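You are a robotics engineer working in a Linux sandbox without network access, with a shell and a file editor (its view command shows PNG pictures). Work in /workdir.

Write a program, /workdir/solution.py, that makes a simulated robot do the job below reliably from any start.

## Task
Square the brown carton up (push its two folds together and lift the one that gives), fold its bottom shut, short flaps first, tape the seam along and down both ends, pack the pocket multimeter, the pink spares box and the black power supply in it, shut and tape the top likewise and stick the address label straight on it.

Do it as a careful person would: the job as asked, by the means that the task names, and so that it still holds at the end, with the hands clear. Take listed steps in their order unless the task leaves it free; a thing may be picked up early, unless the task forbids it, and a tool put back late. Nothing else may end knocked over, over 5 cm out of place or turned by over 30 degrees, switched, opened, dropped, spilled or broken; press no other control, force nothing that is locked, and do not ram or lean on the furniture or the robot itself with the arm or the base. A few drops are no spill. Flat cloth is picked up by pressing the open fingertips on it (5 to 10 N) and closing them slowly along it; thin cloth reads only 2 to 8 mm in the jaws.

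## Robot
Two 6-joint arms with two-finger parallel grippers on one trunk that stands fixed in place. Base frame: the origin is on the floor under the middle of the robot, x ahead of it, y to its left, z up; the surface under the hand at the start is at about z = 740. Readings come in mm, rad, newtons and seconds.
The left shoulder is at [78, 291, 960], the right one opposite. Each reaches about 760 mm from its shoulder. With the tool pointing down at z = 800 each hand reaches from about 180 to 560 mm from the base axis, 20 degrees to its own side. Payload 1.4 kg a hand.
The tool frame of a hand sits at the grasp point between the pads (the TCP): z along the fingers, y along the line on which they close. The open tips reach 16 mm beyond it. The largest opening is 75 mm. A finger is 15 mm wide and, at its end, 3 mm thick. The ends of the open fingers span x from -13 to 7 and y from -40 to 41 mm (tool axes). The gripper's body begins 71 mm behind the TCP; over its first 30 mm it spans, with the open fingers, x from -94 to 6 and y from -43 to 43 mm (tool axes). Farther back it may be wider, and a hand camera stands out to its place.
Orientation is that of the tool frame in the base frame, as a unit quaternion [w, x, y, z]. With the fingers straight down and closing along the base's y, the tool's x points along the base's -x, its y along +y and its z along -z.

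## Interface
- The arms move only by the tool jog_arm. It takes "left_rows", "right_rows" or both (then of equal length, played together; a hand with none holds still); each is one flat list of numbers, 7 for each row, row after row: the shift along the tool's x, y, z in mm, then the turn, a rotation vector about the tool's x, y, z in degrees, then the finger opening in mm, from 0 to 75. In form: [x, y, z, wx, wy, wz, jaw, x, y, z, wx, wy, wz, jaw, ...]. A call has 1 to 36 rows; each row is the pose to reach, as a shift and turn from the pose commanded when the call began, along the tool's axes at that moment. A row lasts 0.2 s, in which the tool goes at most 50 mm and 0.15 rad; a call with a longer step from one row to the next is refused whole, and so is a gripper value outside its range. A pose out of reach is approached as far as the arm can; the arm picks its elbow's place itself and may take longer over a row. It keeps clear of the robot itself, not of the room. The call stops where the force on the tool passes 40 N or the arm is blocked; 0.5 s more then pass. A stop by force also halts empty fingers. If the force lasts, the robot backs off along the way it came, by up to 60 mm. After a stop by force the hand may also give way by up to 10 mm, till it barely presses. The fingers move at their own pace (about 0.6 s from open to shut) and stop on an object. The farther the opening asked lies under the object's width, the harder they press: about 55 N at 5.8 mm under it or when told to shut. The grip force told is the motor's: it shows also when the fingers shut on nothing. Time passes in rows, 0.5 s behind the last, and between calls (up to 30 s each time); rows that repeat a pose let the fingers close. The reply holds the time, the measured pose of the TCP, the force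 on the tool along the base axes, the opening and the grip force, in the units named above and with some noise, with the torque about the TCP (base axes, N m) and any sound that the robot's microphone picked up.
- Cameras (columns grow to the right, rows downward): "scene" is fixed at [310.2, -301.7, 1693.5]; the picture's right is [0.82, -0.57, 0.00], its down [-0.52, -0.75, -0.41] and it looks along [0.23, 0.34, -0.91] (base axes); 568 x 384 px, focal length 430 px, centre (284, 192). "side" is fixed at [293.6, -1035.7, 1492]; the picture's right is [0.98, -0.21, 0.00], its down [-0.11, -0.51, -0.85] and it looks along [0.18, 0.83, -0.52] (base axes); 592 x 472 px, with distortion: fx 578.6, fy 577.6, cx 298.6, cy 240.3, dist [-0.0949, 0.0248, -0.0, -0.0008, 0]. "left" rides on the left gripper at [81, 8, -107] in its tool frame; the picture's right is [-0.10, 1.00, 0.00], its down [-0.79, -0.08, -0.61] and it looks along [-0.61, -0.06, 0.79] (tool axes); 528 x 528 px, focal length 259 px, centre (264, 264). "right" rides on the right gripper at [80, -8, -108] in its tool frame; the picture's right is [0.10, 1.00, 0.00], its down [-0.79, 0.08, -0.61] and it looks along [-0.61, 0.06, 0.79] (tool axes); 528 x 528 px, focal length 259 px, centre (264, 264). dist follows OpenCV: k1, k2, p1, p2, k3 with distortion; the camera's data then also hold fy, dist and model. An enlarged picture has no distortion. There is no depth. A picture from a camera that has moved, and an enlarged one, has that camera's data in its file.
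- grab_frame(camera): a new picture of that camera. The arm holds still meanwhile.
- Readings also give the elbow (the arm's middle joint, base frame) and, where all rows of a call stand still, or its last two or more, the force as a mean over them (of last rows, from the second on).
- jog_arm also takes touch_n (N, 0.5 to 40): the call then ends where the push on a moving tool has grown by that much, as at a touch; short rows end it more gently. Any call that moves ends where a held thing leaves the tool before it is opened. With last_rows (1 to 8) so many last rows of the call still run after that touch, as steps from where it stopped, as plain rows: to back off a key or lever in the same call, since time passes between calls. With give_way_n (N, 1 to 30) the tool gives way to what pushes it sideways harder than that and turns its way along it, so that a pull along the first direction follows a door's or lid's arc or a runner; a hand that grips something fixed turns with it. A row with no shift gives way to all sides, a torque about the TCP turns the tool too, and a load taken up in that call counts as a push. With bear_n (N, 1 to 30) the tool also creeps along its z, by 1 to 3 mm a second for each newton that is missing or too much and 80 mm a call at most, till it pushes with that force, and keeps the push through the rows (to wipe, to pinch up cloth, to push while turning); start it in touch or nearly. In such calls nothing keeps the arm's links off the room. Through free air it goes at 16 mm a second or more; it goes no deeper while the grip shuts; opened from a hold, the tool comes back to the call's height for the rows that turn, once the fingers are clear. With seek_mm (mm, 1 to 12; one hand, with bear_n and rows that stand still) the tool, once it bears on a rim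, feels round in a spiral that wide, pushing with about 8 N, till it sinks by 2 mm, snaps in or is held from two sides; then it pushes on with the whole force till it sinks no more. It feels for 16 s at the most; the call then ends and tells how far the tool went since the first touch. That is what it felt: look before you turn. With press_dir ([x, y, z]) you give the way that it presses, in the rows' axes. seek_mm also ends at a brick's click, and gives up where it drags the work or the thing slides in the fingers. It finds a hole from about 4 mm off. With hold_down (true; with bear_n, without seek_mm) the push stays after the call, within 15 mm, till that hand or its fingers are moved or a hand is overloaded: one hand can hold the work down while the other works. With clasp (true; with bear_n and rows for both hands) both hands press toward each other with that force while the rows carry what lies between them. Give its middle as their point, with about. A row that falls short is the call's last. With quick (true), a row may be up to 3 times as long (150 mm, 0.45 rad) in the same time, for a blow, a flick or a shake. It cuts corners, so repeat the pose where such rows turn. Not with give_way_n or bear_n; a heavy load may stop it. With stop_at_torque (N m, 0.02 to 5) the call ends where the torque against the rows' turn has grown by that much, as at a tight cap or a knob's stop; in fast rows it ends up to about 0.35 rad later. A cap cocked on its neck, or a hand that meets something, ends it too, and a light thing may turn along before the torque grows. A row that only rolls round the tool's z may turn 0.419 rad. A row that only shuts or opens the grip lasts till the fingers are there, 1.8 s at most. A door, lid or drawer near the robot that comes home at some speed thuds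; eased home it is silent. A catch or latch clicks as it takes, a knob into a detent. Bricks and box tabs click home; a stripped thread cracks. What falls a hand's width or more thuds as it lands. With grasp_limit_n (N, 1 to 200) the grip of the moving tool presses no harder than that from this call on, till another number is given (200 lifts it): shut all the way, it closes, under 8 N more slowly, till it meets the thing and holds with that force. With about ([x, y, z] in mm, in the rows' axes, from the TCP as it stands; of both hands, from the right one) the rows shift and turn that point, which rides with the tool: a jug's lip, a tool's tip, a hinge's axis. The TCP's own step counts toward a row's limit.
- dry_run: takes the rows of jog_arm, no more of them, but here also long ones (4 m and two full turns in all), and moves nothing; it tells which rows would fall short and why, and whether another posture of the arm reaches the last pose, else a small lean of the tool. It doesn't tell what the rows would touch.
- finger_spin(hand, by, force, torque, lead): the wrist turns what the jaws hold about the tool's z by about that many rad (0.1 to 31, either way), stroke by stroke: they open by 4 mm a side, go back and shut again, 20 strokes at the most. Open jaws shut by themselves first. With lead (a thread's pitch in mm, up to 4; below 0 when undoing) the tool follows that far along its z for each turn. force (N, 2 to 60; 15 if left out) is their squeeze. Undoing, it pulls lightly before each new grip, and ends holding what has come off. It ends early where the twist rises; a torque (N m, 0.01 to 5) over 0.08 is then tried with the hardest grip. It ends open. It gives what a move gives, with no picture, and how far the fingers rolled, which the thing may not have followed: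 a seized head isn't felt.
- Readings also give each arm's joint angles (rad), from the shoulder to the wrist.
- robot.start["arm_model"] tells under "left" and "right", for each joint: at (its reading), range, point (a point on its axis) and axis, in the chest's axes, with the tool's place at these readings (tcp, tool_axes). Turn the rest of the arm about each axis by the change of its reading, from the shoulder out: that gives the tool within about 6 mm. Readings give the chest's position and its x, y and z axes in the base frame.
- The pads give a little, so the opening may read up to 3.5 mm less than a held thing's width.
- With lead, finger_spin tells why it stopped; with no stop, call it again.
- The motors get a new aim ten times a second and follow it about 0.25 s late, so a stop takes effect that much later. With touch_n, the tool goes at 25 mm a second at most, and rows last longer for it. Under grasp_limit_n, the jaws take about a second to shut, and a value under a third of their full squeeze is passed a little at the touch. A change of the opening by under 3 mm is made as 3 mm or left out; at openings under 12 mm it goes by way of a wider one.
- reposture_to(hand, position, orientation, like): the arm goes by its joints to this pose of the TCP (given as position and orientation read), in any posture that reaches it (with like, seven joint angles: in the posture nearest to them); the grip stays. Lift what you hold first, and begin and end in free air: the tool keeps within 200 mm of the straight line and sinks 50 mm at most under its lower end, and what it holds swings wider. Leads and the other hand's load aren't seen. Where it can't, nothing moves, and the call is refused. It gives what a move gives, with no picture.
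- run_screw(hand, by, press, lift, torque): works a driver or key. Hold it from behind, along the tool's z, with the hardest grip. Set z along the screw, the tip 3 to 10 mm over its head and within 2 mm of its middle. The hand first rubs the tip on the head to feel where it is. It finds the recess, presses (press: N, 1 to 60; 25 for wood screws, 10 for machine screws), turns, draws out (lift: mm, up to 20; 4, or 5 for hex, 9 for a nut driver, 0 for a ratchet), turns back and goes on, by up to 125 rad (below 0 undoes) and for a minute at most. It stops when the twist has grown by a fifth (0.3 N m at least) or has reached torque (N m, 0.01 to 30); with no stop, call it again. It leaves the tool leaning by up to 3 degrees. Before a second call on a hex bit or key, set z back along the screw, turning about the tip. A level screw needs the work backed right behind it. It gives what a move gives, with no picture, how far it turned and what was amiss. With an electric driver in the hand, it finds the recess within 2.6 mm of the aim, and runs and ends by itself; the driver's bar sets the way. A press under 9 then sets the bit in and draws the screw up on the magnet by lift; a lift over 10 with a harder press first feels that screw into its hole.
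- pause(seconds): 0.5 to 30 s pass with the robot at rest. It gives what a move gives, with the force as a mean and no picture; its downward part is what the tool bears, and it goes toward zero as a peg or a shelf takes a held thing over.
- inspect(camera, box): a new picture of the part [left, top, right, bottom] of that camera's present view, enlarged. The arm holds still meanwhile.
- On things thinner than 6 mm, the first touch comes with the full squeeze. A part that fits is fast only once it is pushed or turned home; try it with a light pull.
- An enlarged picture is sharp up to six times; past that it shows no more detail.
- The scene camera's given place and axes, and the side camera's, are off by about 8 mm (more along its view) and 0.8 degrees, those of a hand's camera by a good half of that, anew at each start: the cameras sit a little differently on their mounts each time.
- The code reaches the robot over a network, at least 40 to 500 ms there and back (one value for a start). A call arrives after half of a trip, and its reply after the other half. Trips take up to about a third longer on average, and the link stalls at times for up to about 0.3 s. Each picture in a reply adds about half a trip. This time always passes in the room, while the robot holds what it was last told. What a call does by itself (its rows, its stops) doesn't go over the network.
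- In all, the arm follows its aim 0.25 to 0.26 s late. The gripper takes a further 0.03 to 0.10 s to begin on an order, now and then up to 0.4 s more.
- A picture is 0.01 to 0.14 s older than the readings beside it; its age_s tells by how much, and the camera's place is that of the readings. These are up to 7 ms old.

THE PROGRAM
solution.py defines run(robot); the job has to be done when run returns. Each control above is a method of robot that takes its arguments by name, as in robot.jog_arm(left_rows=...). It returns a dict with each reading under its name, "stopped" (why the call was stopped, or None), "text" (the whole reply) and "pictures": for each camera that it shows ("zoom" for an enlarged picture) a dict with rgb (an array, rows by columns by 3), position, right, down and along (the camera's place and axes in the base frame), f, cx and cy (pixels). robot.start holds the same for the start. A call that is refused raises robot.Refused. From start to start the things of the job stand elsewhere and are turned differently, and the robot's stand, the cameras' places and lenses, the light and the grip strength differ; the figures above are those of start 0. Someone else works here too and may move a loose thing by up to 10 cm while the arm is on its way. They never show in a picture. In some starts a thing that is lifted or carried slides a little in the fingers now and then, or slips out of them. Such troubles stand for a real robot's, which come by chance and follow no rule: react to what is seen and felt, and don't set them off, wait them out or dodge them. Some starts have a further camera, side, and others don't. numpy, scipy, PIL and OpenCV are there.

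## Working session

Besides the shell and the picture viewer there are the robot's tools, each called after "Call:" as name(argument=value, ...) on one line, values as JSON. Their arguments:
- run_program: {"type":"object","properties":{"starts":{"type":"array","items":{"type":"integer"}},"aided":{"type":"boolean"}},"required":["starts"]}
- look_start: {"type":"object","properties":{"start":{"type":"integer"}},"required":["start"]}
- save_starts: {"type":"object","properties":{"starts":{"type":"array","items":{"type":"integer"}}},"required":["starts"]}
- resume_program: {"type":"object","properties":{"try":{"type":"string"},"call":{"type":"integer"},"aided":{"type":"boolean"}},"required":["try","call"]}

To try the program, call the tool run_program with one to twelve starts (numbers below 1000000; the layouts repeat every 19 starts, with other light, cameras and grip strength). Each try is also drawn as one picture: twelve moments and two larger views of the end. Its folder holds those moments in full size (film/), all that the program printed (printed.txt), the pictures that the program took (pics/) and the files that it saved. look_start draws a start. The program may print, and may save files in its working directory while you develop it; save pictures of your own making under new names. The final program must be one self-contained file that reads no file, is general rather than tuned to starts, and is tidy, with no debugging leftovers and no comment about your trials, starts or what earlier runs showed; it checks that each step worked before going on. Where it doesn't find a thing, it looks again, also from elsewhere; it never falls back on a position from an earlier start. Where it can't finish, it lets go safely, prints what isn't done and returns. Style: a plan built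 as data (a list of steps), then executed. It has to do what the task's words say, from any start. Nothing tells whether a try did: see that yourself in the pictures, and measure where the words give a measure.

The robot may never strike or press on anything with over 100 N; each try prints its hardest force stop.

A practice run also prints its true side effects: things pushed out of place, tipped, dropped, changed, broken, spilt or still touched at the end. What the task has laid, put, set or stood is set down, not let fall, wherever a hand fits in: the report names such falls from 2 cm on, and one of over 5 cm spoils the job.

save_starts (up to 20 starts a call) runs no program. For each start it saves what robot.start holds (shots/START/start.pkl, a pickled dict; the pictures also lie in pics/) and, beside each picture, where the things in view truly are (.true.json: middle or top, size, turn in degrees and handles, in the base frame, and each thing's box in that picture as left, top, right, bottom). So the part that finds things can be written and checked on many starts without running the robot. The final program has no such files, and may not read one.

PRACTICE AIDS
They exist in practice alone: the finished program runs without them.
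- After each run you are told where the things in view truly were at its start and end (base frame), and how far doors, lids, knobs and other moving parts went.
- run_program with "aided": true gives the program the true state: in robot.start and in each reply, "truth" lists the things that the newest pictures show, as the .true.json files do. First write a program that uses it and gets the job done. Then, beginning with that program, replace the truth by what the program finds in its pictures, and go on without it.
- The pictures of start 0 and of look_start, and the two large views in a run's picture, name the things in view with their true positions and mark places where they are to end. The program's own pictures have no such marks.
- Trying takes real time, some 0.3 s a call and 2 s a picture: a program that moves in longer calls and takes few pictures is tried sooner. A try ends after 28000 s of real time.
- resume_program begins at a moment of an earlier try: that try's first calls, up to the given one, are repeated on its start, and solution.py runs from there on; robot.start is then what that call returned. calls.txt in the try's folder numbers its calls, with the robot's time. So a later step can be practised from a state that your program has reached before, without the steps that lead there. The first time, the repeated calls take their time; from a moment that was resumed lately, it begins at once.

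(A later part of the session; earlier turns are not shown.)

View /workdir/v/b.png

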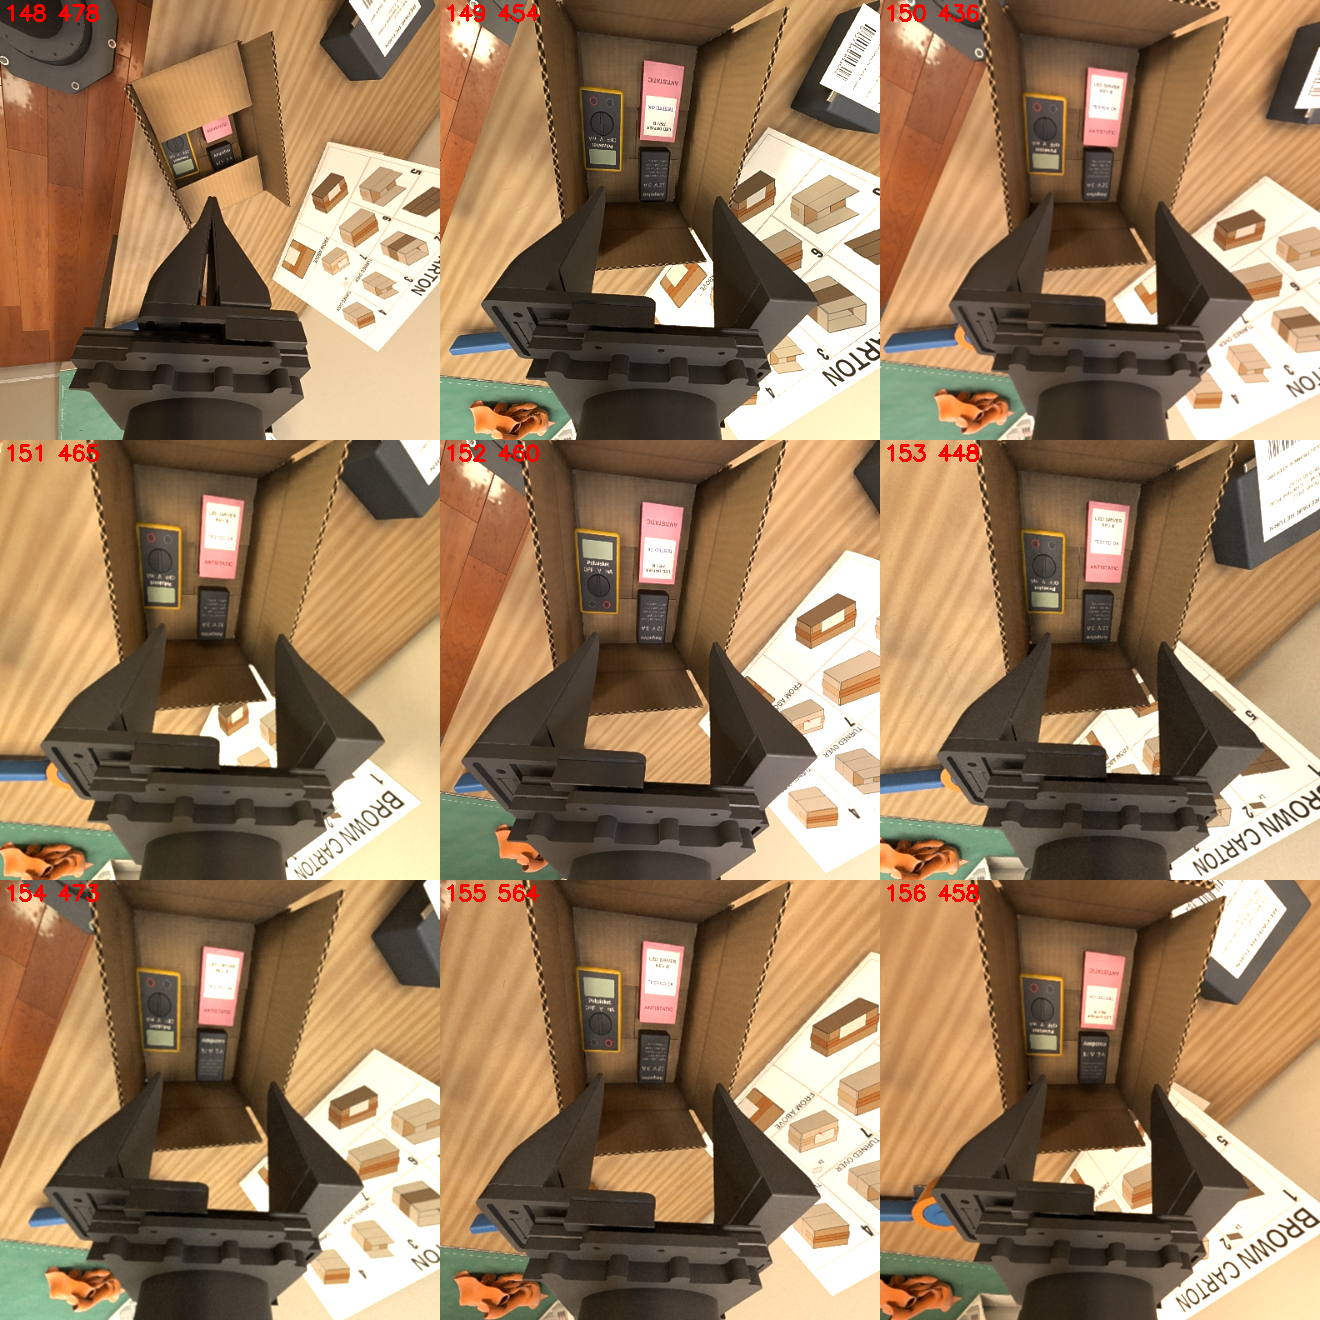

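```bash
cd /workdir && cmp solution.py old/final_085.py && echo unchanged && python3 -m py_compile solution.py && wc -l solution.py && grep -nE "^(import|from) " solution.py; grep -nE "open\(|imread|imwrite|np\.load|np\.save|pickle|truth|TODO|debug" solution.py | head; tail -n 70 solution.py
```

```text
unchanged
2349 solution.py
1:import collections
2:import contextlib
3:import copy
4:import functools
5:import itertools
6:import math
7:import re
8:import numpy as np
9:import cv2
10:from scipy.optimize import least_squares
11:from scipy.sparse import coo_matrix
12:from scipy.sparse.csgraph import connected_components
13:from scipy.spatial.distance import cdist
14:from scipy.spatial.transform import Rotation

def free_hands(job):
    """Stop pushing, set down what is still in the fingers, and park the hands."""
    rig = job.rig
    rig.let_go(*SIDES)
    for side, hand in rig.hands.items():
        if hand.held and not job.still_holds(hand):
            name, place = hand.held, release(job, hand, 0)
            job.know(name, level((*place.p[:2], TABLE), bearing(job.places[name].R[:, 0])))
            job.doubted.add(name)
        if not hand.held:
            hand.use(TIP)
            rig.go({side + "_jaw": min(hand.width + 14, 75) if hand.width > hand.jaw + 1.5 else hand.jaw, "rows": 3}, rest=0)
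        if job.box and job.box.rim == ON_BOTTOM and not shut(job, ON_BOTTOM) and job.box.holds(hand.goal.p):
            rig.go({side: hand.goal + UP * (TABLE + 205 - hand.goal.p[2])}, speed=70)
        elif not hand.held:
            rig.go({side: hand.goal @ Pose((0, 0, -25))}, speed=60)
    for side in sorted(SIDES, key=lambda side: -rig.hands[side].goal.p[2]):
        if not rig.hands[side].held:
            park(job, side)
    for side, hand in rig.hands.items():
        if hand.held and hand.held != LABEL:
            put_down(job, hand, job.places[hand.held])
            park(job, side)


def take_stock(job):
    """Look afresh at all that may have changed."""
    if job.box:
        box, rim = job.box, ON_BOTTOM if job.taped else ON_FLAPS
        ways = [box.bent(near=angle, far=angle) for angle in (52, 90) if shut(job, box.rim) == 3]
        if not job.packed:
            ways += [Carton(box.place, rim), lying(box.place, rim)]
            ways += [Carton(box.place, ON_FLAPS, **dict.fromkeys(box.folded, 90))] if job.taped else []
        job.see_carton(*SIDES, afresh=True, or_else=ways, trust=0.3)
    for name in sorted(job.doubted):
        if not (name in ITEMS and job.box and job.box.rim == ON_BOTTOM and job.box.stands and look_inside(job, name)):
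            with contextlib.suppress(Trouble):
                job.see(name, *SIDES, afresh=True)


def carry_out(job, steps):
    """Always do the first step that is not done; after trouble, clear up and take stock first. Returns the steps left."""
    tries, upset = collections.Counter(), False
    while step := next((step for step in steps if not step.done(job)), None):
        tries[step] += 1
        if tries[step] > 8:
            return steps[steps.index(step):]
        job.attempt = tries[step] - 1
        try:
            if upset:
                free_hands(job)
                take_stock(job)
                tries[step], upset = tries[step] - 1, False
            else:
                step.action(job)
        except (Trouble, job.rig.robot.Refused) as trouble:
            print(f"{step.name}: {trouble}")
            upset = True
    return []


def run(robot):
    job = Job(Rig(robot))
    left = carry_out(job, PLAN)
    with contextlib.suppress(Trouble, robot.Refused):
        free_hands(job)
        if job.left.held == LABEL:
            give_label_back(job)
    print("Not done: " + "; ".join(step.name for step in left) if left else "The job is done.")
```

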